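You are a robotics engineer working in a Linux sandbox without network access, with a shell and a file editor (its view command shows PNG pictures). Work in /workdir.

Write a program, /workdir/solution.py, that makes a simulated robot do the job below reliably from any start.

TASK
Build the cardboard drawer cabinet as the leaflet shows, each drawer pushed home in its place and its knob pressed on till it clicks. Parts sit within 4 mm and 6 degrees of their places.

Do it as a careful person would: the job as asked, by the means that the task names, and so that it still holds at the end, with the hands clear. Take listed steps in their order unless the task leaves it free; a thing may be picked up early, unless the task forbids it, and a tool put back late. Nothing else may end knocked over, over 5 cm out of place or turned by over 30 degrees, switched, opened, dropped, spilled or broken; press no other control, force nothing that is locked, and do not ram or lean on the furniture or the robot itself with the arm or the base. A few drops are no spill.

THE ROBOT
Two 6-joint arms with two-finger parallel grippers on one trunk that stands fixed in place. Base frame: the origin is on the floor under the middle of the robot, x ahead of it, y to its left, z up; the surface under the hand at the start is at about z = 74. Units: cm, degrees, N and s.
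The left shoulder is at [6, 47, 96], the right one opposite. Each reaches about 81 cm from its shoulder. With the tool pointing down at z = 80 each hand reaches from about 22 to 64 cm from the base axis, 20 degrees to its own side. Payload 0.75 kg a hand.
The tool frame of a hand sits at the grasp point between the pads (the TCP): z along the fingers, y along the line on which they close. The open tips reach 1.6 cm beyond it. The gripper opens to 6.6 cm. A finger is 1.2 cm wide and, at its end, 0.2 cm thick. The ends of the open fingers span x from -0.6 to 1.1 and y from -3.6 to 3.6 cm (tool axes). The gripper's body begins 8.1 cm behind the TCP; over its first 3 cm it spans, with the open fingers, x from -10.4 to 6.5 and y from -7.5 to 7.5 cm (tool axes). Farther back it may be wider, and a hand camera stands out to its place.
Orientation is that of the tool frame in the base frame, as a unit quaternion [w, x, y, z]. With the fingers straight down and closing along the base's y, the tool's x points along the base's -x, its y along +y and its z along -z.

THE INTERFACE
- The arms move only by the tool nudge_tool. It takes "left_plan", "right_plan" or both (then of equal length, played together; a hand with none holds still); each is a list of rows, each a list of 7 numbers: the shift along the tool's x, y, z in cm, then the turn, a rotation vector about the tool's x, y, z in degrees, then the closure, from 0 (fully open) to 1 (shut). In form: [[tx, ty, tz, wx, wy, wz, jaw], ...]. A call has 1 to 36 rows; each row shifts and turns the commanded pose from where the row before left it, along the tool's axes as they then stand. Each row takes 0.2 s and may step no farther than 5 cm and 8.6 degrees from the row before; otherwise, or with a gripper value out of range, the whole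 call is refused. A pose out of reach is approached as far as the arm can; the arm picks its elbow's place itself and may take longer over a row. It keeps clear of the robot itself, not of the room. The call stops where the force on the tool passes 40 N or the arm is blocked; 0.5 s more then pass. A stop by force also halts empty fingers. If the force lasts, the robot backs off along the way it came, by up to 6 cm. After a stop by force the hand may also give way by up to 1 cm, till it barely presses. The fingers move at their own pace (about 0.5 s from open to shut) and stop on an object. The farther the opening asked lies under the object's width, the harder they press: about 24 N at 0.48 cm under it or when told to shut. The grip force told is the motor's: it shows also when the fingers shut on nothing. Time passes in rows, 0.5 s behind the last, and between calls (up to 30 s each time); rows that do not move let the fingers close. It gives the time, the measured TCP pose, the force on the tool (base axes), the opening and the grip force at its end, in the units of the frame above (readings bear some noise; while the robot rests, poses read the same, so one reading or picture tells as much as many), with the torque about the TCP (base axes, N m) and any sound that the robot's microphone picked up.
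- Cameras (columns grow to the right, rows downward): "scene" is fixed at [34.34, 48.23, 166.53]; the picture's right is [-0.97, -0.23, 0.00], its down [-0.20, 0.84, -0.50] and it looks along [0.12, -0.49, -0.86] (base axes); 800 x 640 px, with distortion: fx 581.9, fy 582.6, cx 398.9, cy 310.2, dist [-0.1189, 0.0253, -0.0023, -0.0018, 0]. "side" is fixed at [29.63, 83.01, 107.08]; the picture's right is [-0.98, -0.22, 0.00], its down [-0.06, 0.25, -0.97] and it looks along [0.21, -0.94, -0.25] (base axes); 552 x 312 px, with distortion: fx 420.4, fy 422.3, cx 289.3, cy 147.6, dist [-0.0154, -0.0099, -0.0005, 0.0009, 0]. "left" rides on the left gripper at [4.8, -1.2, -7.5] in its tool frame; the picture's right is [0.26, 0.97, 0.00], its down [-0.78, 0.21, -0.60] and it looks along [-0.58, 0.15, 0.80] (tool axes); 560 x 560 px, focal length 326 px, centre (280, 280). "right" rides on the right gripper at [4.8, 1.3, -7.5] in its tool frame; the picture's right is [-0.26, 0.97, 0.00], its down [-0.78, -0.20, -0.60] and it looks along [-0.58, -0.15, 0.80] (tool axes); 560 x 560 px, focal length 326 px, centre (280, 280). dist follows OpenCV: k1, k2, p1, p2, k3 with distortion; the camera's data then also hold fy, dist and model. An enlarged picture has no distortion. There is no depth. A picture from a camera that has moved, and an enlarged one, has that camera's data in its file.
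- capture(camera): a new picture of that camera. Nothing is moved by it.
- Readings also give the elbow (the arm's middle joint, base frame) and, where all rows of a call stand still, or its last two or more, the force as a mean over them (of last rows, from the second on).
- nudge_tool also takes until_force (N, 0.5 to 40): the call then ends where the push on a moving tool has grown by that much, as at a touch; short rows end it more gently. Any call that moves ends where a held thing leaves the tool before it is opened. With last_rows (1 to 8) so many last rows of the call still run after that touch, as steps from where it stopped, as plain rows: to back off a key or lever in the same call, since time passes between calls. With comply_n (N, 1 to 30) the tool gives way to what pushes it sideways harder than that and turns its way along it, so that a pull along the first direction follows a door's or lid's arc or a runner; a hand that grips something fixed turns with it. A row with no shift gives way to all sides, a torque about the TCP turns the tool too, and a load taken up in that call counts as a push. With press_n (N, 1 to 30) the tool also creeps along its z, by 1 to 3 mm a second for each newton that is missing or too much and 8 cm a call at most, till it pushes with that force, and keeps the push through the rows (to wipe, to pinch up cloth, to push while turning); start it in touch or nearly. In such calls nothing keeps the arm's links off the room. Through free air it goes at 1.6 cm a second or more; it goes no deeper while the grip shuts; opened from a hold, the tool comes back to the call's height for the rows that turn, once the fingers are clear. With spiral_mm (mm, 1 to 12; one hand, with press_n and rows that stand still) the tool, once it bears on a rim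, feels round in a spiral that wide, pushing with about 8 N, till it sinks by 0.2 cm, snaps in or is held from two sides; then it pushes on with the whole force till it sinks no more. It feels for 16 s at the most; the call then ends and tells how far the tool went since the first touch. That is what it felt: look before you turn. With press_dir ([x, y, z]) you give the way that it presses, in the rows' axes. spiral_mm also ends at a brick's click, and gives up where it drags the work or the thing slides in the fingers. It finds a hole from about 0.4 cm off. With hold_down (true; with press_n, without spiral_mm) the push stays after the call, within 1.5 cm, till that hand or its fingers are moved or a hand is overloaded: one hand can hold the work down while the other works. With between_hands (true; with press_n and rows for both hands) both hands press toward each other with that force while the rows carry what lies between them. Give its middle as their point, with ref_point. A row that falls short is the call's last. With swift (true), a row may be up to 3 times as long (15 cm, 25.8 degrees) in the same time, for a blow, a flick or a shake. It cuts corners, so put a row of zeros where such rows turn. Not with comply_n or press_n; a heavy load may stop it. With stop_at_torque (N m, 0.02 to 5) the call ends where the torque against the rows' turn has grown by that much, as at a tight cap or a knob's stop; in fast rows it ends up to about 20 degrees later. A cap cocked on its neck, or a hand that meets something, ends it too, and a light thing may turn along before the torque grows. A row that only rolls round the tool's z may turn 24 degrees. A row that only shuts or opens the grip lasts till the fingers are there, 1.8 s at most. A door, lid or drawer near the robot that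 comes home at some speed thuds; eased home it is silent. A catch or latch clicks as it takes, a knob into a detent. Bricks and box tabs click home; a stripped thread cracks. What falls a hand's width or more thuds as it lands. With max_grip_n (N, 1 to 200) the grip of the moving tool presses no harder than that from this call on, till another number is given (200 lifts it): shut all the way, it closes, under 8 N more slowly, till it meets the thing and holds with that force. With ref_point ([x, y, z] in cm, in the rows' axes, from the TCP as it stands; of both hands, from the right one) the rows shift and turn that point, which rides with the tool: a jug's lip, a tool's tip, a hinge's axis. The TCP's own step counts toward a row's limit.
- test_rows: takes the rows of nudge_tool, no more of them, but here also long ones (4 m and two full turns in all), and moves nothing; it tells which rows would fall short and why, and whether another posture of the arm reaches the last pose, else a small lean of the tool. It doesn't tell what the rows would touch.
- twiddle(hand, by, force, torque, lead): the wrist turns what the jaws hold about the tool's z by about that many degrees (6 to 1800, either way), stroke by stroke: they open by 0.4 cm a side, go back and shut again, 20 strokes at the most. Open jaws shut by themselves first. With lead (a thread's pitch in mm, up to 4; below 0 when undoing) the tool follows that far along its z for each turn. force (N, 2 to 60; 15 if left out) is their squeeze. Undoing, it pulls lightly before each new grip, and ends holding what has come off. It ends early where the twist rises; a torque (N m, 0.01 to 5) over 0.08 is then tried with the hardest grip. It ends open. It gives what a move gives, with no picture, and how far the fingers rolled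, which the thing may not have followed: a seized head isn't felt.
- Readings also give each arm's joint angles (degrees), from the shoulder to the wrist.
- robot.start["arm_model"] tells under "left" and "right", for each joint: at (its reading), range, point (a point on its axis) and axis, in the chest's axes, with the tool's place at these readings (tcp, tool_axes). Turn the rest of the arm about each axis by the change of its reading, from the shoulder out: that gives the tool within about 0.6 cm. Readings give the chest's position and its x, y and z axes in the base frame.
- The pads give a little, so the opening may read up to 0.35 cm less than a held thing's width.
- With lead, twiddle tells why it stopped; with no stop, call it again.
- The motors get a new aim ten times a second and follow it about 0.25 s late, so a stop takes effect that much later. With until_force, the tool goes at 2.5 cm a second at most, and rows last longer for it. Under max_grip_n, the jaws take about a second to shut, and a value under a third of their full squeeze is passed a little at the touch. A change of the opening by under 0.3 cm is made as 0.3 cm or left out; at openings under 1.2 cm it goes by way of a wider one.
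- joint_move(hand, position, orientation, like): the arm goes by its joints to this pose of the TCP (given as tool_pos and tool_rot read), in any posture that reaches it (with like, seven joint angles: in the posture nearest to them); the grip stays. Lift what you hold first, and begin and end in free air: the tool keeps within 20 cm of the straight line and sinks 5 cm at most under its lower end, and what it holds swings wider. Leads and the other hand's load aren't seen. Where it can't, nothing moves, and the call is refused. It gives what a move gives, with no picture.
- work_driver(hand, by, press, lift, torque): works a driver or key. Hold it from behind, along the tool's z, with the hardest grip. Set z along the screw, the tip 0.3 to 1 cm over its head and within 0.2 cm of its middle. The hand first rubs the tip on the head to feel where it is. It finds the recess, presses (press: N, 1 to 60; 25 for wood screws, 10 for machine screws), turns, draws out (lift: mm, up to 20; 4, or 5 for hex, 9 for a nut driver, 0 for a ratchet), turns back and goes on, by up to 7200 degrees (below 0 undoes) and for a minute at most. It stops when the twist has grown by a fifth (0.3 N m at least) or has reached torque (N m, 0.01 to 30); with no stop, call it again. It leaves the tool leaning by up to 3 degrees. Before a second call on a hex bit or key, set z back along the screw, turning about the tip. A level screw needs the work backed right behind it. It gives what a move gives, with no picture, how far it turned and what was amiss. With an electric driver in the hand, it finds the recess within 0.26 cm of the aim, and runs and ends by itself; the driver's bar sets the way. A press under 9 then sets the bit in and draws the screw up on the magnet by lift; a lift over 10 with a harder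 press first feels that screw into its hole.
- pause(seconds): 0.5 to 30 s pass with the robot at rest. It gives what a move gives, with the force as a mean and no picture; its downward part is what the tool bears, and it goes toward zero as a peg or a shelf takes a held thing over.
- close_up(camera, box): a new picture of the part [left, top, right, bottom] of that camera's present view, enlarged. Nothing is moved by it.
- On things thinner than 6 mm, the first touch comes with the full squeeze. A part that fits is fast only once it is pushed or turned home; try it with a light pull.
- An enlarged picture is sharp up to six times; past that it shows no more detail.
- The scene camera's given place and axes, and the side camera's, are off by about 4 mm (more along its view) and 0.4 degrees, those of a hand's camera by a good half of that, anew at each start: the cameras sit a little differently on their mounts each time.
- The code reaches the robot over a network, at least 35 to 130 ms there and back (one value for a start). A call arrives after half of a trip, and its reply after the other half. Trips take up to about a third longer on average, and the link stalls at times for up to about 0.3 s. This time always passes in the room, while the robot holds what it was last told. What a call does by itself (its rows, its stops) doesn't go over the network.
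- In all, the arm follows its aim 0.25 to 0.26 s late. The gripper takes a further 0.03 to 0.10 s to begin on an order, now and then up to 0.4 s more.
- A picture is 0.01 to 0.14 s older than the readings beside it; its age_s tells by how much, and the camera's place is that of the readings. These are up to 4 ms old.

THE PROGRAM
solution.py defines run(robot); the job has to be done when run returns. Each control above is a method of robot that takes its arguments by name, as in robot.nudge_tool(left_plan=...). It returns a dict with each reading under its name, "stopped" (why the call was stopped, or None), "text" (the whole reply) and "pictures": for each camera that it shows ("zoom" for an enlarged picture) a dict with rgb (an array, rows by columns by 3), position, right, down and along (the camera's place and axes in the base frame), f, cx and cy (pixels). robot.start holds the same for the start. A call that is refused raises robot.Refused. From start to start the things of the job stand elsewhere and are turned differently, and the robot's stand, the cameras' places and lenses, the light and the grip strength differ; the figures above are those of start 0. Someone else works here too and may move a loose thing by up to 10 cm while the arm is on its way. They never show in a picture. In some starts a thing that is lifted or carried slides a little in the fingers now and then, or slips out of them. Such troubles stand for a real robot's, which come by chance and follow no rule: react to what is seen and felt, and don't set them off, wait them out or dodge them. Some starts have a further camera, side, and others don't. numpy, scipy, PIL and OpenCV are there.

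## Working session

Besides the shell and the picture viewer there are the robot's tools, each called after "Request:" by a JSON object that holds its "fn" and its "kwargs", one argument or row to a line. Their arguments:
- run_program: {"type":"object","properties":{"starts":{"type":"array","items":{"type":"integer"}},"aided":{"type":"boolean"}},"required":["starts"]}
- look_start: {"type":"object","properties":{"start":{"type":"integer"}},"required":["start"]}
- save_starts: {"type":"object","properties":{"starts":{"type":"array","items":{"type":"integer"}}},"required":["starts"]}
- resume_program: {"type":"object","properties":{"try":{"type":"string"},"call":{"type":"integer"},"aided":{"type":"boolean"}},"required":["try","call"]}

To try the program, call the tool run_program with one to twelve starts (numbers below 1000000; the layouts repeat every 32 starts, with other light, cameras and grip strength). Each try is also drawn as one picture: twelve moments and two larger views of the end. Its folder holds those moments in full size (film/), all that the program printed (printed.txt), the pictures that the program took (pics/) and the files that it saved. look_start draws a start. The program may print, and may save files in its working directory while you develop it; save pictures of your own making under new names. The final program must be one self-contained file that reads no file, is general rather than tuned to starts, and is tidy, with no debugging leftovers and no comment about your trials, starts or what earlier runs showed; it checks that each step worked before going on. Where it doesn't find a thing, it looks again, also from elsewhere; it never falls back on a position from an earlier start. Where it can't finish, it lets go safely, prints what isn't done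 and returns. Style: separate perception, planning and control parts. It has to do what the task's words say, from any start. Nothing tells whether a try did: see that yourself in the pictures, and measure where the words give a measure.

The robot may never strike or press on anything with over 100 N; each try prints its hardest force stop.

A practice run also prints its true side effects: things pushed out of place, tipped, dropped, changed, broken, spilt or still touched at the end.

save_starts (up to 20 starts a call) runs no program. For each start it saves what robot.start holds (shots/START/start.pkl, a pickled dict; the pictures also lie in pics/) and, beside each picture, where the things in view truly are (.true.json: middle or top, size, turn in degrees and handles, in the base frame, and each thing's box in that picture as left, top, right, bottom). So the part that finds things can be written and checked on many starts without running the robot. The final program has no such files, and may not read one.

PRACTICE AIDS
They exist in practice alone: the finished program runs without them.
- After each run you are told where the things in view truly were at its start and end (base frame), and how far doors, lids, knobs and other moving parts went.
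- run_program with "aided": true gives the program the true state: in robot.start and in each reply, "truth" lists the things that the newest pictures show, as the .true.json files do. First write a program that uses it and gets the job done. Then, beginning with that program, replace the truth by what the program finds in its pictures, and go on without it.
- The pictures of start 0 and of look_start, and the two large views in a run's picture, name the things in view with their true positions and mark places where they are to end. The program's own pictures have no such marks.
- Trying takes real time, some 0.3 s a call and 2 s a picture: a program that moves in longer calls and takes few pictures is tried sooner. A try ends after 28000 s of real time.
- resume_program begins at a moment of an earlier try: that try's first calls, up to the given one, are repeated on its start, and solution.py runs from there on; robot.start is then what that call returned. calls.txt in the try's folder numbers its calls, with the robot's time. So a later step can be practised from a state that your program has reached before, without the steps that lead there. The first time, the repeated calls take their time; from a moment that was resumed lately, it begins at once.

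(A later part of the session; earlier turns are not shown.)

```bash
cd /workdir; cat src/f_kinematics.py src/c_edges.py
```

```text
from b_parts import *  # dev

# =============================================================================
# The arms' kinematics
# Joint angles (radians) count alike for both arms: waist, shoulder, elbow,
# forearm roll, wrist pitch, wrist roll.
# =============================================================================

UPPER_ARM, UPPER_BEND, FOREARM, HAND_LENGTH = 30.594, 11.31 * DEG, 30.0, 19.95
JOINT_LOW = np.array([-120, -95, 24, -168, -100, -170]) * DEG
JOINT_HIGH = np.array([120, 68, 170, 168, 110, 170]) * DEG
TOOL_IN_WRIST = np.array([[0, 0, 1], [0, 1, 0], [-1, 0, 0.0]])


def about(axis, angles):
    """Rotation matrices about the x (0), y (1) or z (2) axis."""
    c, s = np.cos(angles), np.sin(angles)
    i, j = (axis + 1) % 3, (axis + 2) % 3
    R = np.zeros((*np.shape(angles), 3, 3))
    R[..., axis, axis], R[..., i, i], R[..., j, j], R[..., i, j], R[..., j, i] = 1, c, c, -s, s
    return R


class Kinematics:
    def __init__(self, side, start):
        self.shoulder = np.array(start["chest position"]) + start["arm_model"][side]["point"][1]
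        self.signs = np.array([-1, 1, 1, -1, 1, -1]) if side == "left" else np.ones(6)

    def from_reading(self, angles):
        return np.delete(angles, 2) * self.signs * DEG

    def chain(self, q):
        """The tool's pose, and a point on each joint's axis with that axis."""
        q = np.asarray(q, float)
        waist = about(2, q[..., 0])
        lean = q[..., 1] + UPPER_BEND
        elbow = self.shoulder + UPPER_ARM * (waist[..., 0] * np.sin(lean)[..., None] + Z * np.cos(lean)[..., None])
        fore = waist @ about(1, q[..., 1] + q[..., 2] - math.pi / 2)
        wrist = elbow + FOREARM * fore[..., 0]
        rolled = fore @ about(0, q[..., 3])
        pitched = rolled @ about(1, q[..., 4])
        T = np.zeros((*q.shape[:-1], 4, 4))
        T[..., :3, :3], T[..., :3, 3], T[..., 3, 3] = pitched @ about(0, q[..., 5]) @ TOOL_IN_WRIST, wrist + HAND_LENGTH * pitched[..., 0], 1
        base = np.broadcast_to(self.shoulder, elbow.shape)
        points = np.stack([base, base, elbow, wrist, wrist, wrist], axis=-2)
        axes = np.stack([waist[..., 2], waist[..., 1], waist[..., 1], fore[..., 0], rolled[..., 1], pitched[..., 0]], axis=-2)
        return T, points, axes

    def tool(self, q):
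        return self.chain(q)[0]

    def jacobian(self, q):
        """How each joint steps the tool along the tool's own axes."""
        T, points, axes = self.chain(q)
        return np.vstack([(np.cross(axes, T[:3, 3] - points) @ T[:3, :3]).T, (axes @ T[:3, :3]).T])

    def solve(self, T, flipped=False):
        """Joint angles for tool poses, with the wrist bent down or (flipped) up; nan out of reach."""
        wrist = T[..., :3, 3] - HAND_LENGTH * T[..., :3, 2] - self.shoulder
        out, span = np.hypot(wrist[..., 0], wrist[..., 1]), np.linalg.norm(wrist, axis=-1)
        with np.errstate(invalid="ignore"):
            bend = np.arccos((span**2 - UPPER_ARM**2 - FOREARM**2) / (2 * UPPER_ARM * FOREARM))
        lean = np.arctan2(out, wrist[..., 2]) - np.arctan2(FOREARM * np.sin(bend), UPPER_ARM + FOREARM * np.cos(bend))
        waist = np.arctan2(wrist[..., 1], wrist[..., 0])
        fore = about(2, waist) @ about(1, lean + bend - math.pi / 2)
        W = np.swapaxes(fore, -1, -2) @ T[..., :3, :3] @ TOOL_IN_WRIST.T
        s = np.where(flipped, -1.0, 1.0)
        roll, spin = np.arctan2(s * W[..., 1, 0], -s * W[..., 2, 0]), np.arctan2(s * W[..., 0, 1], s * W[..., 0, 2])
        return np.stack([waist, lean - UPPER_BEND, bend + UPPER_BEND, roll, s * np.arccos(W[..., 0, 0].clip(-1, 1)), spin], axis=-1)

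    def nearest(self, T, like):
        """The solution for one pose that lies nearest to the given angles."""
        both = np.array([self.solve(T), self.solve(T, True)])
        both = like + (both - like + math.pi) % (2 * math.pi) - math.pi
        return both[np.argmin(np.nan_to_num(np.abs(both - like).sum(1), nan=99))]

    def refine(self, q, T, elbow):
        """The angles near the coarsely read q that agree best with the read tool pose and elbow."""
        tool, points, axes = self.chain(q)
        swing = np.cross(axes, points[2] - points).T * [1, 1, 0, 0, 0, 0]
        weights = np.array([1, 1, 1, 30, 30, 30, 0, 0, 0] if elbow is None else [1, 1, 1, 8, 8, 8, 0.2, 0.2, 0.2])
        J = np.vstack([self.jacobian(q), swing]) * weights[:, None]
        miss = np.concatenate([step_between(tool, T), np.zeros(3) if elbow is None else elbow - points[2]]) * weights
        return q + np.linalg.solve(J.T @ J + (1 if elbow is None else 16) * np.eye(6), J.T @ miss)

    def bodies(self, q, opening):
        """The shapes of the arm, each with its pose; the hand comes first."""
        T, points, axes = self.chain(q)
        links = [(LINK_SHAPE, frame(a, b - a, axes[1])) for a, b in (points[1:3], points[2:4])]
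        return [(hand_shape(round(opening, 1)), T), *links, (CAMERA_SHAPE, T)]
from f_kinematics import *  # dev

# =============================================================================
# Perception, part 1: fitting a known shape to the edges in a picture
# =============================================================================


def white_balance(rgb, usual):
    """Gains that give the lit table its own colour; the usual ones if too little of it shows."""
    rgb = rgb[::4, ::4].reshape(-1, 3).astype(np.float32)
    tones = tone(rgb)
    table = rgb[(tones[:, 1] < -0.18) & (tones[:, 1] > -0.68) & (np.abs(tones[:, 2] + 0.05) < 0.25) & (rgb[:, 1] > 85)]
    if len(table) < 0.015 * len(rgb):
        return usual
    return np.float32(TEAL) / np.median(table[table[:, 1] >= np.median(table[:, 1])], axis=0)


class View:
    """A picture without distortion. Beside the given pose of the camera it keeps the believed one, and the arms' shapes."""

    def __init__(self, picture, camera, gains=(1, 1, 1)):
        self.camera = camera
        u, _, vt = np.linalg.svd(np.column_stack([picture["right"], picture["down"], picture["along"]]))
        self.given = pose(picture["position"], u @ vt)
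        self.pose, self.arms = self.given, []
        self.f, self.centre = float(picture["f"]), np.array([picture["cx"], picture["cy"]]) - 0.5
        self.rgb = np.ascontiguousarray(picture["rgb"])
        self.size = np.array(self.rgb.shape[1::-1])
        self.distortion = np.zeros(5) if picture.get("dist") is None else np.array(picture["dist"], float)
        if self.distortion.any():
            K = np.array([[self.f, 0, self.centre[0]], [0, self.f, self.centre[1]], [0, 0, 1]])
            lens = K.copy()
            lens[1, 1] = picture.get("fy", self.f)
            maps = cv2.initUndistortRectifyMap(lens, self.distortion, None, K, tuple(self.size), cv2.CV_32FC1)
            self.rgb = cv2.remap(self.rgb, *maps, cv2.INTER_CUBIC, borderMode=cv2.BORDER_REPLICATE)
        self.gains, self.levels = white_balance(self.rgb, np.float32(gains)), []

    def level(self, n):
        """The picture's tones at 1 / 2**n of its size."""
        if not self.levels:
            self.levels.append(tone(cv2.GaussianBlur(self.rgb * self.gains, (0, 0), 0.8)))
        while len(self.levels) <= n:
            self.levels.append(cv2.pyrDown(self.levels[-1]))
        return self.levels[n]

    def project(self, points):
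        """Pixels of points that are given in the camera's axes."""
        return self.f * points[..., :2] / np.maximum(points[..., 2:], 0.1) + self.centre

    def project_distorted(self, points):
        """The same in the picture as the camera gives it."""
        xy = points[..., :2] / np.maximum(points[..., 2:], 0.1)
        r2 = np.minimum((xy**2).sum(-1, keepdims=True), 1.0)
        return self.f * xy * (1 + self.distortion[0] * r2 + self.distortion[1] * r2**2) + self.centre

    def rays(self, pixels):
        xy = (np.asarray(pixels, float) - self.centre) / self.f
        return np.concatenate([xy, np.ones_like(xy[..., :1])], axis=-1)

    def inside(self, pixels, margin=2):
        return np.all((pixels >= margin) & (pixels <= self.size - 1 - margin), axis=-1)

    def shows(self, thing):
        """The share of a thing's corners that lie within the picture."""
        seen = apply(inverse(self.pose) @ thing.pose, thing.shape.vertices)
        return np.mean(self.inside(self.project(seen)) & (seen[:, 2] > 2))


def hidden(points, blockers, shrink=0.02):
    """Which points (camera axes) lie behind one of the (shape, pose in the camera) pairs."""
    covered = np.zeros(len(points), bool)
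    for shape, T in blockers:
        back = inverse(T)
        covered |= shape.cast(back[:3, 3], points @ back[:3, :3].T, shrink)[0] < 1
    return covered


@dataclass
class Outline:
    """Points on the visible edges of a shape, and how a step of the shape moves them across."""

    points: np.ndarray
    pixels: np.ndarray
    normals: np.ndarray
    slopes: np.ndarray
    spacing: float


def showing_edges(shape, eye):
    facing = np.einsum("esk,ek->es", shape.sides, eye - shape.ends[:, 0]) > 0
    return np.flatnonzero(np.where(shape.creases, facing.any(1), facing[:, 0] != facing[:, 1]))


def outline_of(view, shape, T, blockers=(), count=500, spacing=4.0):
    edges = showing_edges(shape, inverse(T)[:3, 3])
    ends = apply(T, shape.ends[edges])
    ahead = (ends[..., 2] > 0.5).any(1)
    edges, ends = edges[ahead], ends[ahead]
    lengths = np.minimum(np.linalg.norm(np.diff(view.project(ends), axis=1)[:, 0], axis=1), 3 * view.size.max())
    spacing = max(spacing, lengths.sum() / (4 * count))
    n = np.floor(lengths / spacing + 0.6).astype(int)
    edge = np.repeat(edges, n)
    share = (np.arange(n.sum()) - np.repeat(np.cumsum(n) - n, n) + 0.5) / np.repeat(n, n)
    run = shape.ends[edge, 1] - shape.ends[edge, 0]
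    points = shape.ends[edge, 0] + share[:, None] * run
    seen = apply(T, points)
    keep = np.flatnonzero((seen[:, 2] > 1) & view.inside(view.project(seen), 4))
    keep = keep[~hidden(seen[keep], [(shape, T), *blockers])]
    if len(keep) > count:
        keep, spacing = keep[np.linspace(0, len(keep) - 1, count).astype(int)], spacing * len(keep) / count
    points, seen, run = points[keep], seen[keep], run[keep] @ T[:3, :3].T
    tangents = unit(run[:, :2] - seen[:, :2] * (run[:, 2] / seen[:, 2])[:, None])
    normals = np.column_stack([-tangents[:, 1], tangents[:, 0]])
    push = np.column_stack([normals, -(normals * seen[:, :2]).sum(1) / seen[:, 2]]) * (view.f / seen[:, 2:])
    push = push @ T[:3, :3]
    return Outline(points, view.project(seen), normals, np.hstack([push, np.cross(points, push)]), spacing)


def render(view, pixels, scene):
    """Paint (nan where nothing is known), normal in the base frame and depth of the nearest thing at each pixel."""
    rays = view.rays(pixels.reshape(-1, 2))
    nearest, paints = np.full(len(rays), np.inf), np.full((len(rays), 3), np.nan, np.float32)
    normals = np.zeros((len(rays), 3))
    for shape, T in scene:
        back = inverse(T)
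        reach, plane = shape.cast(back[:3, 3], rays @ back[:3, :3].T)
        front = np.flatnonzero((reach < nearest) & (reach > 0))
        nearest[front], paints[front] = reach[front], np.where(shape.plain[:, None], shape.paints, np.nan)[plane[front]]
        normals[front] = shape.planes[plane[front], :3] @ (view.pose @ T)[:3, :3].T
    size = pixels.shape[:-1]
    return paints.reshape(*size, 3), normals.reshape(*size, 3), np.minimum(nearest, 1e4).reshape(size)


@dataclass
class Peaks:
    """For each outline point the edges found across it (offset in pixels, strength from 0 to 1), and its worth."""

    offsets: np.ndarray
    strengths: np.ndarray
    worth: np.ndarray


def edge_peaks(view, outline, scene, level, reach, keep):
    """Looks across each outline point for edges with the tones that the scene would have on both sides."""
    taps = np.array([-2.2, -1.1, -0.25, 0.25, 1.1, 2.2])
    paints, facing, depth = render(view, outline.pixels[:, None] + 2**level * taps[:, None] * outline.normals[:, None], scene)
    wanted = shaded(paints, 0.75 * (1 - np.maximum(facing[..., 2], -0.4)))
    jumps = np.nan_to_num(np.linalg.norm(np.diff(wanted, axis=1), axis=2)) + 0.4 * np.diff(np.isnan(wanted[..., 0]), axis=1)
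    jumps += 0.15 * np.linalg.norm(np.diff(facing, axis=1), axis=2) + 0.12 * (np.abs(np.diff(depth, axis=1)) > 0.3 + 0.01 * 2**level * depth[:, 1:])
    jumps *= [0.4, 1, 1, 1, 0.4]
    bias = jumps @ (taps[1:] + taps[:-1]) / 2 / (jumps.sum(1) + 1e-6)
    worth = np.minimum(jumps.sum(1) / 0.45, 1) * np.minimum(2.5 * jumps[:, 2] / (jumps.sum(1) + 1e-6), 1)
    low, high = (wanted[:, 0] + wanted[:, 1]) / 2, (wanted[:, 4] + wanted[:, 5]) / 2

    across = np.arange(-reach - 2, reach + 3, dtype=np.float32)
    normals = outline.normals.astype(np.float32)
    line = (outline.pixels / 2**level + bias[:, None] * normals).astype(np.float32)[:, None] + across[:, None] * normals[:, None]
    along = normals[:, None, ::-1] * np.float32([1, -1])
    image = view.level(level)
    rows = [cv2.remap(image, line + np.float32(d) * along, None, cv2.INTER_LINEAR, borderMode=cv2.BORDER_REPLICATE) for d in (-3, -1.5, 0, 1.5, 3)]
    profile = sum(rows) / len(rows)
    slope = np.linalg.norm(profile[:, 2:] - profile[:, :-2], axis=2) / 2
    sideways = np.linalg.norm(rows[3] + rows[4] - rows[0] - rows[1], axis=2)[:, 2:-2] / 9
    before, here, after = slope[:, :-2], slope[:, 1:-1], slope[:, 2:]
    clean = np.maximum(here - 0.7 * sideways, 0) ** 2
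    strength = np.where((here > before) & (here >= after), clean / (clean + 0.02**2), 0)
    offset = across[2:-2] + 0.5 * (before - after) / np.minimum(before - 2 * here + after, -1e-9)

    seen_low, seen_high = profile[:, :-4], profile[:, 4:]
    change, due = seen_high - seen_low, np.nan_to_num(high - low)[:, None]
    known = np.isfinite(high - low)[:, :1]
    due_colour = np.linalg.norm(due[..., 1:], axis=2)
    wrong = known * (np.linalg.norm(change[..., 1:] - 0.8 * due[..., 1:], axis=2) / (0.12 + 0.3 * due_colour + 0.12 * np.abs(change[..., 0]))) ** 2
    wrong += 8 * np.minimum(due[..., 0] ** 2, 0.3) * (change[..., 0] * due[..., 0] < 0) / (1 + 4 * due_colour)
    for seen, side in ((seen_low, low), (seen_high, high)):
        miss = np.nan_to_num(np.linalg.norm(seen[..., 1:] - side[:, None, 1:], axis=2))
        wrong += (np.maximum(miss - 0.2 - 0.3 * np.nan_to_num(np.linalg.norm(side[:, None, 1:], axis=2)), 0) / 0.2) ** 2
    strength *= 0.06 + 0.94 * np.exp(-0.5 * wrong)
    best = np.argsort(-strength, axis=1)[:, :keep]
    return Peaks(np.take_along_axis(offset, best, 1).clip(-reach - 1, reach + 1), np.take_along_axis(strength, best, 1), worth)


@dataclass
class Fit:
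    """A shape's pose in the camera's axes, with what the edges alone tell about it.
    The support is the share of its outline that lies on edges; the merit is the length that does, less some that doesn't."""

    pose: np.ndarray
    information: np.ndarray
    pull: np.ndarray
    support: float
    count: int
    merit: float = 0.0

    def evidence(self, T, noise):
        """Information and pull on a step from T, allowing for so much further noise."""
        soften = np.linalg.inv(np.eye(6) + self.information @ noise)
        return soften @ self.information, soften @ (self.pull + self.information @ step_between(T, self.pose))


def climb(slopes, peaks, steps, mean, stiffness, widths, weight):
    """Improves several guesses of the step at once, over ever narrower edges."""
    for width in widths:
        miss = peaks.offsets[None] - (steps @ slopes.T)[:, :, None]
        likely = peaks.strengths[None] * np.exp(-0.5 * (miss / width) ** 2)
        total = likely.sum(2)
        trust = weight * peaks.worth / (total + 0.15) / width**2
        information = np.einsum("gn,ni,nj->gij", total * trust, slopes, slopes, optimize=True)
        pull = ((likely * miss).sum(2) * trust) @ slopes
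        change = np.linalg.solve(information + stiffness, (pull + (mean - steps) @ stiffness)[..., None])[..., 0]
        steps = steps + change
    off = steps - mean
    merit = weight * np.log1p(likely.max(2) / 0.15) @ peaks.worth - 0.5 * np.einsum("gi,ij,gj->g", off, stiffness, off)
    return steps, merit, information, pull - np.einsum("gij,gj->gi", information, change), likely.max(2)


def best_guesses(slopes, peaks, reach, mean, covariance, rng, count):
    """Draws steps from the prior and returns distinct ones that put most of the outline on edges."""
    pick = np.linspace(0, len(slopes) - 1, min(len(slopes), 160)).astype(int)
    slopes, offsets, strengths = slopes[pick], peaks.offsets[pick], peaks.strengths[pick]
    grid = np.arange(-reach - 6, reach + 7)
    table = (strengths[:, :, None] * np.exp(-0.5 * ((offsets[:, :, None] - grid) / 1.8) ** 2)).max(1)
    table = (np.log1p(table / 0.3) * peaks.worth[pick, None]).astype(np.float32)
    table -= 0.5 * ndimage.uniform_filter1d(table, 15, axis=1)
    root = np.linalg.cholesky(covariance + 1e-12 * np.eye(6))
    white = rng.normal(size=(2500, 6)) * rng.uniform(0.3, 1.6, (2500, 1))
    white[0] = 0
    for spread in (0.3, 0.12, None):
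        moves = ((mean + white @ root.T) @ slopes.T).astype(np.float32)
        cells = np.clip(np.rint(moves - grid[0]), 0, len(grid) - 1).astype(int)
        merit = table[np.arange(len(slopes)), cells].mean(1) - 0.003 * (white**2).sum(1)
        chosen = []
        for i in np.argsort(-merit)[:300]:
            if not chosen or np.sqrt(((moves[chosen] - moves[i]) ** 2).mean(1)).min() > 1.2:
                chosen.append(i)
                if len(chosen) == (20 if spread else count):
                    break
        white = white[chosen]
        if spread:
            white = np.concatenate([white, np.repeat(white, 50, 0) + spread * rng.normal(size=(50 * len(white), 6))])
    return mean + white @ root.T


def fit_shape(view, shape, prior, covariance, blockers=(), search=True):
    """The pose near the prior (camera axes; covariance along the shape's axes) at which shape and picture agree best."""
    rng = np.random.default_rng(1)
    stiffness = np.linalg.inv(covariance + 1e-10 * np.eye(6))
    T, doubt, level = prior, covariance, None
    for _ in range(7):
        outline = outline_of(view, shape, T, blockers, spacing=3.0)
        n = len(outline.points)
        if n < 12:
            return Fit(prior, np.zeros((6, 6)), np.zeros(6), 0.0, n)
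        spread = 3 * np.sqrt(np.percentile(np.einsum("ni,ij,nj->n", outline.slopes, doubt, outline.slopes), 80))
        first, last = level is None, level == 0
        extent = np.ptp(outline.pixels, axis=0).max()
        coarsest = int(np.clip(np.log2(max(extent, 1) / 45), 0, 3))
        level = int(np.clip(np.ceil(np.log2(max(spread, 1) / 24)), 0, coarsest)) if first else max(level - 1, 0)
        reach = int(np.clip(spread / 2**level, 4, 60))
        peaks = edge_peaks(view, outline, [(shape, T), *blockers], level, reach, min(3 + reach // 4, 12))
        slopes, mean = outline.slopes / 2**level, step_between(T, prior)
        weight = min(1.0, 60 / n)
        if search and not last and reach > 4:
            steps = best_guesses(slopes, peaks, reach, mean * first, doubt, rng, 8)
        else:
            steps = np.zeros((1, 6))
        widths = (1.0, 0.8, 0.7, 0.7) if last else (2.0, 1.6, 1.3, 1.0, 1.0, 0.8, 0.8)
        steps, merit, information, pull, hits = climb(slopes, peaks, steps, mean, stiffness, widths, weight)
        k = np.argmax(merit)
        T = moved(T, steps[k])
        if last:
            break
        doubt = np.linalg.inv(stiffness + information[k] * 2.0 / (weight * n * 3))
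    merit = (hits[k] - 0.4) @ peaks.worth * outline.spacing * apply(T, shape.middle)[2] / view.f
    return Fit(T, information[k], pull[k], float(hits[k] @ peaks.worth / (peaks.worth.sum() + 1)), int(peaks.worth.sum()), merit)
```

```bash
cd /workdir; cat src/d_belief.py src/e2_eyes.py
```

```text
from c_edges import *  # dev

# =============================================================================
# Perception, part 2: one Kalman filter for the robot's errors and all poses
# =============================================================================


def spread(shifts, degrees):
    """A covariance of steps from standard deviations in cm and degrees (one number or three each)."""
    return np.diag(np.concatenate([np.broadcast_to(shifts, 3), np.broadcast_to(degrees, 3) * DEG]) ** 2)


def carried(covariance, T):
    """A covariance of steps along the axes of A, as one along the axes of A @ T."""
    return step_map(T) @ covariance @ step_map(T).T


class Belief:
    """The joint covariance of small corrections to all members; each member has six."""

    def __init__(self):
        self.members, self.covariance = [], np.zeros((0, 0))

    def enrol(self, member):
        self.members.append(member)
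        self.covariance = np.pad(self.covariance, (0, 6))
        return slice(len(self.covariance) - 6, len(self.covariance))

    def restart(self, columns, covariance):
        self.fade(columns, 0.0, covariance)

    def fade(self, columns, kept, added):
        self.covariance[columns] *= kept
        self.covariance[:, columns] *= kept
        self.covariance[columns, columns] += added

    def save(self):
        return self.covariance.copy(), [dict(vars(member)) for member in self.members]

    def restore(self, saved):
        self.covariance = saved[0].copy()
        for member, values in zip(self.members, saved[1]):
            vars(member).update(values)

    def relative(self, observer, target):
        """The target's pose in the observer's axes, and how the corrections step it."""
        (A, slopes_a), (B, slopes_b) = observer.locate(), target.locate()
        T = inverse(A) @ B
        return T, slopes_b - step_map(T) @ slopes_a

    def doubt(self, slopes):
        return slopes @ self.covariance @ slopes.T

    def fuse(self, slopes, information, pull):
        """Takes in evidence on a step (its information and its pull at zero); surprising evidence counts less."""
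        doubt = self.doubt(slopes)
        surprise = pull @ np.linalg.pinv(information + information @ doubt @ information, 1e-9, hermitian=True) @ pull
        weight = min(1.0, 16 / max(surprise, 1e-9)) ** 2
        gain = self.covariance @ slopes.T @ np.linalg.inv(np.eye(6) + weight * information @ doubt) * weight
        self.covariance -= gain @ information @ slopes @ self.covariance
        self.covariance = (self.covariance + self.covariance.T) / 2
        for member, step in zip(self.members, (gain @ pull).reshape(-1, 6)):
            member.correct(step)
        return surprise


class Node:
    """Something with an uncertain pose in the axes of its parent (None for the base frame)."""

    def __init__(self, belief, parent, local, covariance):
        self.belief, self.columns = belief, belief.enrol(self)
        self.reset(parent, local, covariance)

    def reset(self, parent, local, covariance):
        self.parent, self.local = parent, local
        self.belief.restart(self.columns, covariance)

    def loosen(self, covariance):
        self.belief.fade(self.columns, 1.0, covariance)

    def correct(self, step):
        self.local = moved(self.local, step)

    def locate(self):
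        slopes = np.zeros((6, len(self.belief.covariance)))
        slopes[:, self.columns] = np.eye(6)
        if self.parent is None:
            return self.local, slopes
        T, above = self.parent.locate()
        return T @ self.local, slopes + step_map(self.local) @ above

    @property
    def pose(self):
        return self.local if self.parent is None else self.parent.pose @ self.local


class Linkage:
    """Where an arm's joints put its tool, given that each of them reads wrong by an unknown angle."""

    def __init__(self, belief, arm):
        self.belief, self.arm, self.columns = belief, arm, belief.enrol(self)
        self.offsets = np.zeros(6)
        belief.restart(self.columns, np.diag(np.array([0.9, 0.6, 0.6, 1.8, 1.0, 3.5]) ** 2) * DEG**2)

    def correct(self, step):
        self.offsets = self.offsets + step

    def locate(self):
        slopes = np.zeros((6, len(self.belief.covariance)))
        slopes[:, self.columns] = self.arm.kinematics.jacobian(self.arm.q + self.offsets)
        return self.pose, slopes

    @property
    def pose(self):
        return self.arm.kinematics.tool(self.arm.q + self.offsets)


class Hand(Node):
    """The true tool frame. Beyond the joints' offsets it wanders a little as the arm moves."""

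    WANDER = spread(0.13, 0.3)

    def __init__(self, belief, arm):
        super().__init__(belief, Linkage(belief, arm), np.eye(4), self.WANDER)
        self.arm, self.side, self.last = arm, arm.side, arm.q
        self.load, self.grasp, self.slack = None, None, 0.0

    def catch_up(self):
        travel, self.last = np.abs(self.arm.q - self.last).sum(), self.arm.q
        kept = math.exp(-travel / (90 * DEG))
        self.local = blend(np.eye(4), self.local, kept)
        self.belief.fade(self.columns, kept, (1 - kept**2) * self.WANDER)
        self.belief.fade(self.parent.columns, 1.0, np.eye(6) * min(travel, 2.0) * (0.015 * DEG) ** 2)

    @property
    def angles(self):
        return self.arm.q + self.parent.offsets

    def reading_for(self, T, like):
        """What the joints have to read for the true tool to be at T."""
        return self.arm.kinematics.nearest(T @ inverse(self.local), like + self.parent.offsets) - self.parent.offsets

    def bodies(self):
        return self.arm.kinematics.bodies(self.angles, self.arm.opening)


class Thing(Node):
    """A part of the kit. It lies loose (no parent), is held (a hand) or is built in (the plinth).
    A firm part is measured as a piece of the plinth's shape."""

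    def __init__(self, belief, kind, T, covariance):
        super().__init__(belief, None, T, covariance)
        self.kind, self.shape, self.place, self.firm = kind, kind.shape, None, False
        self.certain, self.misses = True, 0

    def shift_by(self, move, added):
        """Takes the thing to lie at a pose that is given in its own axes."""
        self.reset(self.parent, self.local @ move, carried(self.belief.covariance[self.columns, self.columns], move) + added)

    def detach(self, parent, covariance):
        """Leaves the thing where it is, but from now on with another parent."""
        self.reset(parent, self.pose if parent is None else inverse(parent.pose) @ self.pose, covariance)

    @property
    def middle(self):
        return apply(self.pose, self.shape.middle)

    @property
    def loose(self):
        return self.parent is None


def resting_doubt(kind, T, sideways, yaw, height=0.05, tilt=0.3):
    """The covariance for a part that rests at T."""
    level = pose(apply(T, kind.shape.middle))
    return carried(spread((sideways, sideways, height), (tilt, tilt, yaw)), inverse(level) @ T)


def grip_doubt(thing, slide, swing, skew=0.8):
    """The covariance for a held part: it may slide and swing between the pads, but hardly skew."""
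    return carried(spread((slide, 0.04, slide), (skew, swing, skew)), pose(-FINGERTIP) @ thing.local)


def play_of(thing):
    """The covariance for a part in its place: the back can lean in its slot, and a drawer can slide."""
    if thing.kind is BACK:
        return carried(spread((0.05, 0.02, 0.01), (2.5, 0.03, 0.1)), shift(0, -BACK_LINE, -LOWER_FLOOR) @ thing.local)
    return carried(spread((0.1, 0.25, 0.02), (0.1, 0.1, 1.0)), pose(-thing.shape.middle))


class World:
    """All that is believed: hands, cameras, parts and the table."""

    def __init__(self, arms, start):
        self.belief = Belief()
        self.hands = {side: Hand(self.belief, arm) for side, arm in arms.items()}
        self.cameras, self.mounts, self.lenses = {}, {}, {}
        for name, picture in start["pictures"].items():
            view = self.lenses[name] = View(picture, name)
            if name in self.hands:
                self.mounts[name] = inverse(arms[name].read) @ view.given
                self.cameras[name] = Node(self.belief, self.hands[name], self.mounts[name], spread((0.17, 0.17, 0.25), 0.3))
            else:
                self.cameras[name] = Node(self.belief, None, view.given, spread((0.45, 0.45, 0.9), 0.45))
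        self.things, self.plinth, self.table, self.last_seen = [], None, None, {}

    def add(self, kind, T, covariance):
        self.things.append(Thing(self.belief, kind, T, covariance))
        if kind is PLINTH:
            self.plinth = self.things[-1]
        return self.things[-1]

    def forget(self, thing):
        """Drops a part that is not where it was believed to be."""
        self.last_seen[thing.kind] = thing.middle
        if isinstance(thing.parent, Hand):
            thing.parent.load = None
        self.things.remove(thing)

    def loose(self, kind=None):
        return [thing for thing in self.things if thing.loose and kind in (None, thing.kind)]

    def missing(self):
        """The kinds of all parts whose whereabouts are not known."""
        kinds = [PLINTH] + [place.kind for place in LEAFLET]
        for thing in self.things:
            kinds.remove(thing.kind)
        return kinds

    def built(self):
        return [thing for thing in self.things if thing.place is not None]

    def part_at(self, name):
        return next((thing for thing in self.built() if thing.place.name == name), None)

    def rebuild(self):
        """Makes the plinth's shape that of the cabinet as far as it stands firm."""
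        self.plinth.shape = Shape(PLINTH.shape.solids + [solid.placed(thing.local) for thing in self.things if thing.firm for solid in thing.shape.solids])

    def jostle(self):
        """Allows for the cabinet having been touched: it may have slid, and its parts may have moved within their play."""
        self.plinth.loosen(resting_doubt(PLINTH, self.plinth.pose, 0.1, 0.5, 0, 0))
        for thing in self.built():
            if not thing.firm:
                thing.reset(self.plinth, thing.local, play_of(thing))

    def obstacles(self, without=()):
        """Each part's own shape and pose."""
        return [(thing.kind.shape, thing.pose) for thing in self.things if thing not in without]
from e1_search import *  # dev

# =============================================================================
# Perception, part 5: taking pictures and updating the belief from them
# =============================================================================

WORK_AREA = np.array([[19.0, -68.0], [71.0, 56.0]])


@dataclass
class Sight:
    """What one picture says of a thing: whether enough of it is in view, whether it is there, and the fit."""

    in_view: bool
    found: bool
    fit: Fit
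    colour: float = 0.0
    surprise: float = 0.0


def agreement(sights):
    """From 0 to 1, how well a thing fits in all those pictures that it is in."""
    sights = [sight for sight in sights if sight.in_view]
    return sum(s.fit.count * s.fit.support * min(0.5 + s.colour, 1) for s in sights) / max(sum(s.fit.count for s in sights), 1)


class Eyes:
    def __init__(self, robot, world):
        self.robot, self.world = robot, world
        self.gains = {name: view.gains for name, view in world.lenses.items()}
        self.fixed = [name for name in world.cameras if name not in world.hands]

    def shoot(self, camera, points=None, margin=2.0):
        """A new view from the camera. A fixed one's is enlarged round the points, and None if they are out of its sight."""
        world = self.world
        if camera in world.hands:
            picture = self.robot.capture(camera=camera)["pictures"][camera]
        else:
            lens, seen = world.lenses[camera], apply(inverse(world.cameras[camera].pose), points)
            pixels = lens.project_distorted(seen)
            if np.mean(lens.inside(pixels) & (seen[:, 2] > 2)) < 0.2:
                return None
            low, high = pixels.min(0).clip(0, lens.size), pixels.max(0).clip(0, lens.size)
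            half = lens.size / 2 * np.clip(((high - low + 2 * margin * lens.f / seen[:, 2].mean()) / lens.size).max(), 1 / 6, 1)
            middle = np.clip((low + high) / 2, half, lens.size - half)
            box = [int(v) for v in (*np.ceil(middle - half), *np.floor(middle + half))]
            picture = self.robot.close_up(camera=camera, box=box)["pictures"]["zoom"]
        view = View(picture, camera, self.gains[camera])
        self.gains[camera] = (2 * self.gains[camera] + view.gains) / 3
        if camera in world.hands:
            world.hands[camera].arm.note(view.given @ inverse(world.mounts[camera]))
        for hand in world.hands.values():
            hand.catch_up()
        return self.restamp(view)

    def shots(self, cameras, things):
        """New views of the things from those of the cameras that have them in sight."""
        points = np.concatenate([apply(thing.pose, thing.shape.vertices) for thing in things])
        return list(filter(None, [self.shoot(camera, points) for camera in cameras]))

    def restamp(self, view):
        """Gives a view that was just taken the camera's and the arms' poses as they are now believed."""
        view.pose = self.world.cameras[view.camera].pose
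        view.arms = [body for hand in self.world.hands.values() for body in hand.bodies()[: 1 if hand.side == view.camera else 4]]
        return view

    def overview(self, cameras, area):
        """Enlarged views from fixed cameras that together cover an area of the table."""
        (x0, y0), (x1, y1) = area
        cuts = np.linspace(y0, y1, 2 + int((y1 - y0) / 44))
        tiles = [np.mgrid[x0:x1:4j, a:b:4j, TABLE_TOP : TABLE_TOP + 8 : 2j].reshape(3, -1).T for a, b in itertools.pairwise(cuts)]
        return list(filter(None, [self.shoot(camera, tile, 1.0) for camera in cameras for tile in tiles]))

    def blockers(self, view, thing):
        """All else that may hide the thing, in the camera's axes."""
        world = self.world
        others = [other for other in world.things if other is not thing]
        bodies = [(other.shape, other.pose) for other in others if not other.firm]
        back = inverse(view.pose)
        return [(shape, back @ T) for shape, T in bodies + view.arms]

    def sight(self, view, thing, doubt=None):
        """Fits the thing near where it is believed to be (within the given doubt, or the belief's), without changing the belief."""
        belief = self.world.belief
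        T, slopes = belief.relative(self.world.cameras[view.camera], thing)
        doubt = (belief.doubt(slopes) if doubt is None else doubt) + carried(spread(0.06, 0.3), pose(-thing.shape.middle))
        blockers = in_the_way(thing.shape, T, self.blockers(self.restamp(view), thing))
        fit = fit_shape(view, thing.shape, T, doubt, blockers)
        if fit.count < FEWEST_POINTS:
            return Sight(False, False, fit)
        colour = colour_agreement(view, thing.shape, fit.pose, blockers)
        return Sight(True, fit.support > GOOD_SUPPORT and colour > GOOD_COLOUR, fit, colour)

    def accept(self, view, node, fit, middle, floor=1.0):
        belief = self.world.belief
        T, slopes = belief.relative(self.world.cameras[view.camera], node)
        surprise = belief.fuse(slopes, *fit.evidence(T, floor**2 * carried(spread(0.025, 0.12), pose(-middle))))
        self.restamp(view)
        return surprise

    def check(self, view, thing, doubt=None):
        """Updates the belief if the thing shows where it should."""
        sight = self.sight(view, thing, doubt)
        if sight.found:
            sight.surprise = self.accept(view, thing, sight.fit, thing.shape.middle)
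        return sight

    def measure(self, views, thing, leeway):
        """Updates the belief from views of one moment. If the thing fits much better elsewhere within the leeway (a covariance),
        it is taken to have moved there. Returns whether it was found, or None if it is not in view."""
        belief, before = self.world.belief, self.world.belief.save()
        sights = {view: sight for view in views if view.shows(thing) > 0.1 and (sight := self.check(view, thing)).in_view}
        if not sights:
            return None
        if any(sight.fit.support < 0.45 or sight.surprise > 30 or not sight.found for sight in sights.values()):
            bar, best = max(agreement(sights.values()) + 0.1, 0.42), belief.save()
            for first in sorted(sights, key=lambda view: sights[view].fit.support - 0.001 * sights[view].fit.count)[:2]:
                belief.restore(before)
                thing.loosen(leeway)
                again = {view: self.check(view, thing) for view in sorted(sights, key=lambda view: view is not first)}
                again[first] = self.sight(first, thing) if len(again) > 1 else again[first]
                twins = [(other.shape, other.pose) for other in self.world.things if other.kind is thing.kind and other is not thing]
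                if agreement(again.values()) > bar and has_room(thing.kind, thing.pose, twins):
                    bar, best, sights = agreement(again.values()), belief.save(), again
            belief.restore(best)
        found = [view for view, sight in sights.items() if sight.found]
        if found and not thing.certain:
            self.tell_apart(found, thing, [sights[view].fit for view in found])
        return bool(found) and agreement(sights.values()) > GOOD_SUPPORT - 0.03

    def tell_apart(self, views, thing, fits):
        """Weighs the fits against the thing's look-alikes, and turns the thing round if one of them is better."""
        shape, leads = thing.shape, 0.0
        doubt = carried(spread(0.15, 1.5), pose(-shape.middle))
        for view, fit in zip(views, fits):
            blockers = in_the_way(shape, fit.pose, self.blockers(self.restamp(view), thing))
            leads += np.array([fit_shape(view, shape, fit.pose @ move, doubt, blockers).merit - fit.merit for move in thing.kind.lookalikes])
        clear = min(1.1 * shape.radius, 7.0)
        thing.certain = abs(max(leads)) > clear
        if max(leads) > 0.6 * clear:
            thing.shift_by(thing.kind.lookalikes[np.argmax(leads)], doubt)
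            for view in views:
                self.check(view, thing)

    def check_fingers(self, view):
        """Learns from the open fingers how the hand's camera sits."""
        hand = self.world.hands[view.camera]
        T, slopes = self.world.belief.relative(self.world.cameras[view.camera], hand)
        fit = fit_shape(view, Shape(finger_tips(hand.arm.opening)), T, self.world.belief.doubt(slopes) + spread(0.03, 0.1))
        if fit.support > 0.35:
            self.accept(view, hand, fit, FINGERTIP, 2.0)

    def look_for(self, models, views, area):
        """Searches the views for the models and adds what is found to the world."""
        world = self.world
        for view in views:
            view.pose = world.cameras[view.camera].pose if view.camera in self.fixed else view.pose
        search = Search(views, world.obstacles())
        for group in ([model for model in models if model is not KNOB], [model for model in models if model is KNOB]):
            for find in search.find_all(group, *area):
                for kind, T in RACKED if find.model is RACK else [(find.model, np.eye(4))]:
                    self.adopt(kind, find.pose @ T, carried(find.covariance, T), find.margin, views)

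    def adopt(self, kind, T, covariance, margin, views):
        """Adds a part that was found. What fixed cameras alone have seen of it shares their error."""
        near = covariance + carried(spread(0.15, 1.0), pose(-kind.shape.middle))
        fixed = all(view.camera in self.fixed for view in views)
        if kind is PLINTH:
            T, near = flat_pose(*T[:2, 3], TABLE_TOP, heading(T[:3, 0])), resting_doubt(kind, T, 0.6, 1.5)
        thing = self.world.add(kind, T, near + resting_doubt(kind, T, 2.0 if fixed else 0.3, 1.0))
        thing.certain = not kind.lookalikes or (margin > min(4 * kind.shape.radius, 14) and kind is not ROOF)
        for view in views if fixed else ():
            self.check(view, thing, near)
```

```bash
cd /workdir; cat src/h_control.py src/i_motion.py src/j_scout.py
```

```text
from g2_site import *  # dev

# =============================================================================
# Control, part 1: driving one arm along joint paths
# =============================================================================

ROW_SHIFT, ROW_TURN, ROW_JOINT = 4.4, 7.6 * DEG, 11 * DEG


def read_pose(reply, side):
    w, x, y, z = reply[side + "_tool_rot"]
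    return pose(reply[side + "_tool_pos"], Rotation.from_quat([x, y, z, w]).as_matrix())


class Friction:
    """Learns for each joint how far its command has to lead it: a bias, plus a gap in the direction of travel."""

    def __init__(self):
        self.state = np.array([[0, -0.3, 0.1, 0, -0.2, 0], [0.1, 0.7, 0.4, 0.2, 0.25, 0.35]]).T * DEG
        self.doubt = np.array([np.diag([0.3, 0.12]) ** 2 * DEG**2] * 6)

    def lead(self, sense):
        return self.state[:, 0] + sense * self.state[:, 1]

    def travel(self, angle):
        self.doubt[:, 0, 0] += min(0.012 * angle, 0.4 * DEG) ** 2 + (0.02 * DEG) ** 2
        self.doubt[:, 1, 1] += min(0.002 * angle, 0.05 * DEG) ** 2

    def upset(self):
        """Allows for a change of load."""
        self.doubt[:, 0, 0] += (0.4 * DEG) ** 2

    def learn(self, joint, sense, lead):
        h = np.array([1, sense])
        gain = self.doubt[joint] @ h / (h @ self.doubt[joint] @ h + (0.03 * DEG) ** 2)
        self.state[joint] += gain * (lead - h @ self.state[joint])
        self.state[joint, 1] = np.clip(self.state[joint, 1], 0.02 * DEG, 1.1 * DEG)
        self.doubt[joint] -= np.outer(gain, h @ self.doubt[joint])


class Arm:
    """One arm. Joint angles here are those that the motors read."""

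    def __init__(self, robot, side):
        self.robot, self.side = robot, side
        self.kinematics = Kinematics(side, robot.start)
        self.friction = Friction()
        self.closure = 0.0
        self.take(robot.start)
        self.rebase()

    def take(self, reply):
        self.read = read_pose(reply, self.side)
        self.q = self.kinematics.refine(self.kinematics.from_reading(reply[self.side + "_joint angles"]), self.read, reply[self.side + "_elbow"])
        self.stopped = reply.get("stopped")
        self.opening = reply[self.side + "_opening"]
        self.force = np.array(reply[self.side + "_ft_force"])

    def note(self, read):
        """Takes in a newer reading of the tool's pose alone."""
        self.read, self.q = read, self.kinematics.refine(self.q, read, None)

    def rebase(self):
        self.command, self.sense = self.q.copy(), np.zeros(6)
        self.aim = self.read

    def send(self, poses, **options):
        """Commands the poses, one a row; returns the last reply."""
        for first in range(0, len(poses), 36):
            rows = []
            for T in poses[first : first + 36]:
                step, self.aim = step_between(self.aim, T), T
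                rows.append([*map(float, step[:3]), *map(float, step[3:] / DEG), float(self.closure)])
            reply = self.robot.nudge_tool(**{self.side + "_plan": rows}, **options)
            self.take(reply)
            if reply["stopped"]:
                self.rebase()
                break
        return reply

    def timed(self, path, pace):
        """Points on a joint path, one a row, that start and end gently; pace is the share of the top speed."""
        fine = [path[:1]] + [np.linspace(a, b, 2 + int(np.abs(b - a).max() / DEG))[1:] for a, b in zip(path, path[1:])]
        fine = np.concatenate(fine)
        poses = self.kinematics.tool(fine)
        steps = step_between(poses[:-1], poses[1:])
        effort = np.max([np.linalg.norm(steps[:, :3], axis=1) / ROW_SHIFT, np.linalg.norm(steps[:, 3:], axis=1) / ROW_TURN, np.abs(np.diff(fine, axis=0)).max(1) / ROW_JOINT], axis=0)
        clock = np.concatenate([[0], np.cumsum(effort / pace + 1e-9)])
        speeds = np.ones(1)
        while speeds.sum() < clock[-1]:
            rows = np.arange(len(speeds) + 1)
            speeds = np.minimum(1, 0.4 * (1 + np.minimum(rows, rows[::-1])))
        marks = np.cumsum(speeds) / speeds.sum() * clock[-1]
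        return np.column_stack([np.interp(marks, clock, joint) for joint in fine.T])

    def follow(self, path, pace=1.0, free=True, rest=1, **options):
        """Goes through the joint angles of the path. In free air the arm's lag teaches the friction model."""
        before = self.q
        points = self.timed(np.array([before, *path]), 0.9 * pace)
        self.friction.travel(np.abs(points[-1] - before).sum())
        commands, last = [], before
        for q in points:
            self.sense = np.clip(self.sense + (q - last) / (0.015 * DEG), -1, 1)
            commands.append(q + self.friction.lead(self.sense))
            last = q
        commands, self.command = self.split([self.command, *commands]), commands[-1]
        reply = self.send(list(self.kinematics.tool(commands + commands[-1:] * rest)), **options)
        if free and not reply["stopped"]:
            for joint in np.flatnonzero(np.abs(self.sense) == 1):
                stuck = abs(self.q[joint] - before[joint]) < 0.25 * abs(last[joint] - before[joint])
                self.friction.learn(joint, self.sense[joint], self.command[joint] - self.q[joint] + stuck * self.sense[joint] * 0.08 * DEG)
        return reply

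    def split(self, commands):
        """The commands after the first, with more put between those that are too far apart for a row."""
        rows = []
        for a, b in zip(commands, commands[1:]):
            distance, angle = gap_between(*self.kinematics.tool([a, b]))
            rows += list(np.linspace(a, b, 2 + int(max(distance / 4.8, angle / 8.3)))[1:])
        return rows

    def settle(self, q, point=(0, 0, 0), within=0.06, tries=4):
        """Corrects the joints until the point (tool axes) and what lies near it are where q puts them."""
        for attempt in range(tries + 1):
            slopes = step_map(shift(*point)) @ self.kinematics.jacobian(q) * np.array([1, 1, 1, 6, 6, 6])[:, None]
            miss = np.linalg.norm(slopes @ (q - self.q))
            if miss < within or attempt == tries:
                break
            matters = np.linalg.norm(slopes, axis=0) * np.abs(q - self.q) > 0.35 * within
            if self.follow([np.where(matters, q, self.q)], rest=1)["stopped"]:
                break
        return miss

    def grip(self, opening, **options):
        self.closure = float(np.clip(1 - opening / FULL_OPENING, 0, 1))
        return self.send([self.aim], **options)
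from h_control import *  # dev

# =============================================================================
# Control, part 2: moving the true hands
# =============================================================================


class Setback(Exception):
    """A step did not go as meant; it may be tried again."""


class Motion:
    def __init__(self, world, planner):
        self.world, self.planner = world, planner

    def watch(self, hand, may_stop=False):
        """To follow every move: ends the step if the arm was stopped or has lost its load."""
        hand.catch_up()
        if hand.load is not None and hand.arm.opening < hand.slack:
            thing = hand.load
            self.world.forget(thing)
            raise Setback(f"the {thing.kind.name} has slipped out of the {hand.side} hand")
        if hand.arm.stopped and not may_stop:
            raise Setback(f"the {hand.side} arm was stopped: {hand.arm.stopped}")

    def go(self, hand, angles, opening=None):
        """Takes the hand to a posture on a free path, with the other arm moved away if it is in the way."""
        other = self.planner.other(hand)
        widest = max(hand.arm.opening, opening or 0)
        there = Room(other.bodies(), None).clearance(arm_balls(hand, angles, widest))[0]
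        if there < 1.5 and other.load is None:
            self.park(other)
        for attempt in range(3):
            path = self.planner.path(hand, angles, widest)
            if path is None and attempt == 0 and other.load is None:
                self.park(other)
                continue
            if path is None:
                break
            if opening is not None:
                hand.arm.closure = 1 - opening / FULL_OPENING
            hand.arm.follow([q - hand.parent.offsets for q in path], 0.6 if hand.load is not None and hand.load.kind is PLINTH else 1.0)
            self.watch(hand)
            if np.abs(hand.angles - angles).max() < 5 * DEG:
                return
            hand.arm.rebase()
        raise Setback(f"the {hand.side} arm finds no way")

    def make_room(self, stroke, load=()):
        """Parks the other hand if it is near the stroke's way."""
        other = self.planner.other(stroke.hand)
        if other.load is None and Room(other.bodies(), None).clearance(arm_balls(stroke.hand, stroke.angles, stroke.grasp.opening, load)).min() < 1.9:
            self.park(other)

    def park(self, hand):
        angles = self.planner.parking(hand)
        if np.abs(hand.angles - angles).max() > 6 * DEG:
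            path = self.planner.path(hand, angles)
            if path is None:
                raise Setback(f"the {hand.side} arm finds no way out")
            hand.arm.follow([q - hand.parent.offsets for q in path])
            self.watch(hand)

    def readings_along(self, hand, poses):
        path, last = [hand.arm.q], hand.pose
        for T in poses:
            distance, angle = gap_between(last, T)
            for share in np.linspace(0, 1, 2 + int(max(distance, angle / 3)))[1:]:
                path.append(hand.reading_for(blend(last, T, share), path[-1]))
            last = T
        if not np.all(np.isfinite(path)):
            raise Setback(f"a pose is out of the {hand.side} arm's reach")
        return path[1:]

    def glide(self, hand, *poses, pace=0.3, free=True, **options):
        """Moves the hand on straight lines through the poses; free is False if it may touch something."""
        hand.arm.follow(self.readings_along(hand, poses), pace, free, **options)
        self.watch(hand, "until_force" in options)

    def reach(self, hand, T, point=FINGERTIP, within=0.07):
        """Brings the hand to a pose in free air, exactly at the point (tool axes)."""
        if np.linalg.norm(apply(T, point) - apply(hand.pose, point)) > 0.4:
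            self.glide(hand, T)
        hand.arm.settle(self.readings_along(hand, [T])[-1], point, within)
        self.watch(hand)

    def grip(self, hand, opening, **options):
        hand.arm.grip(opening, **options)
        self.watch(hand)
from i_motion import *  # dev

# =============================================================================
# Control, part 3: taking the cameras round to find the parts
# =============================================================================


def shifting_leeway(thing):
    """How far a resting part may have been nudged."""
    return resting_doubt(thing.kind, thing.pose, 1.0, 7, *((0.02, 0.1) if thing.kind is PLINTH else (0.3, 3)))


class Scout:
    def __init__(self, world, eyes, planner, motion):
        self.world, self.eyes, self.planner, self.motion = world, eyes, planner, motion

    def survey(self, start):
        """Finds the parts, and learns on them how the arms and cameras truly stand."""
        world, eyes = self.world, self.eyes
        for side in world.hands:
            eyes.check_fingers(eyes.restamp(View(start["pictures"][side], side, eyes.gains[side])))
        self.clear_view()
        tiles = eyes.overview(["scene"], WORK_AREA)
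        world.table.take(tiles)
        eyes.look_for([PLINTH, RACK, DECK, ROOF, *DRAWERS.values()], tiles, WORK_AREA)
        if world.plinth is None:
            self.hunt(PLINTH)
        self.review(eyes.shots(eyes.fixed, [world.plinth]), [world.plinth])
        views = []
        for hand in world.hands.values():
            views += self.calibrate(hand)
            waiting = [thing for thing in world.loose() if thing is not world.plinth and self.nearer_hand(thing.middle) is hand]
            while waiting:
                spot = np.mean([thing.middle for thing in waiting if np.linalg.norm(thing.middle - waiting[0].middle) < 17], axis=0)
                waiting = [thing for thing in waiting[1:] if np.linalg.norm(thing.middle - spot) > 12]
                views += self.visit(spot)
            self.motion.park(hand)
        for view in tiles:
            view.pose = world.cameras[view.camera].pose
        world.table = Table()
        world.table.take(tiles + views)
        eyes.look_for(world.missing(), tiles + views, WORK_AREA)
        for kind in world.missing():
            if kind is not KNOB:
                self.hunt(kind)

    def clear_view(self):
        for hand in self.world.hands.values():
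            self.motion.park(hand)

    def nearer_hand(self, point):
        return self.world.hands["left" if point[1] > 0 else "right"]

    def calibrate(self, hand):
        """Looks at the plinth from three sides."""
        plinth, views = self.world.plinth, []
        toward = heading(hand.arm.kinematics.shoulder - plinth.middle)
        for distance, azimuths, elevations in ((26, (-20, 0, 20), (50, 60)), (19, (50, 70), (45, 60)), (22, (-50, -70), (45, 60))):
            angles = self.planner.viewpoint(hand, plinth.middle, distance, [toward + a for a in azimuths], elevations)
            if angles is not None:
                self.motion.go(hand, angles)
                views.append(self.eyes.shoot(hand.side))
                self.review(views[-1:], [plinth])
        return views

    def visit(self, spot):
        """The view (if there is one) of a spot from an empty hand; what is known to lie there is checked."""
        first = self.nearer_hand(spot)
        for hand in (first, self.planner.other(first)):
            angles = self.planner.viewpoint(hand, spot, 27, elevations=(50, 65, 80)) if hand.load is None else None
            if angles is not None:
                self.motion.go(hand, angles, FULL_OPENING)
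                views = [self.eyes.shoot(hand.side)]
                self.review(views, self.around(spot, 18))
                return views
        return []

    def around(self, point, radius):
        """The loose parts near a point, the nearest first."""
        gaps = {thing: np.linalg.norm(thing.middle - point) - 0.5 * thing.shape.radius for thing in self.world.loose()}
        return sorted((thing for thing in gaps if gaps[thing] < radius), key=gaps.get)

    def review(self, views, things):
        """Measures resting parts and counts how often in a row each was not there."""
        for thing in things:
            found = self.eyes.measure(views, thing, shifting_leeway(thing))
            thing.misses = 0 if found else thing.misses + (found is not None)

    def hunt(self, kind):
        """Searches for a missing part: first near where it was last seen, from afar and then with the hands' cameras."""
        world, eyes = self.world, self.eyes
        wanted, near = world.missing().count(kind), world.last_seen.get(kind)

        def found(views, area):
            eyes.look_for([kind] * (wanted if kind is KNOB else 1), views, area)
            return world.missing().count(kind) < wanted

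        self.clear_view()
        for area in [WORK_AREA] if near is None else [np.clip(near[:2] + [[-16], [16]], *WORK_AREA), WORK_AREA]:
            tiles = eyes.overview(["scene"], area)
            self.review(tiles, world.loose())
            if found(tiles, area):
                return
        spots = [np.array([x, y, TRAY_TOP + 1]) for x in (30, 45, 60) for y in range(-52, 50, 16)]
        for spot in sorted(spots, key=lambda spot: np.linalg.norm(spot - (spots[9] if near is None else near))):
            views = self.visit(spot)
            if views and found(views + tiles, np.clip(spot[:2] + [[-14], [14]], *WORK_AREA)):
                return
        raise Setback(f"the {kind.name} is nowhere to be seen")
```

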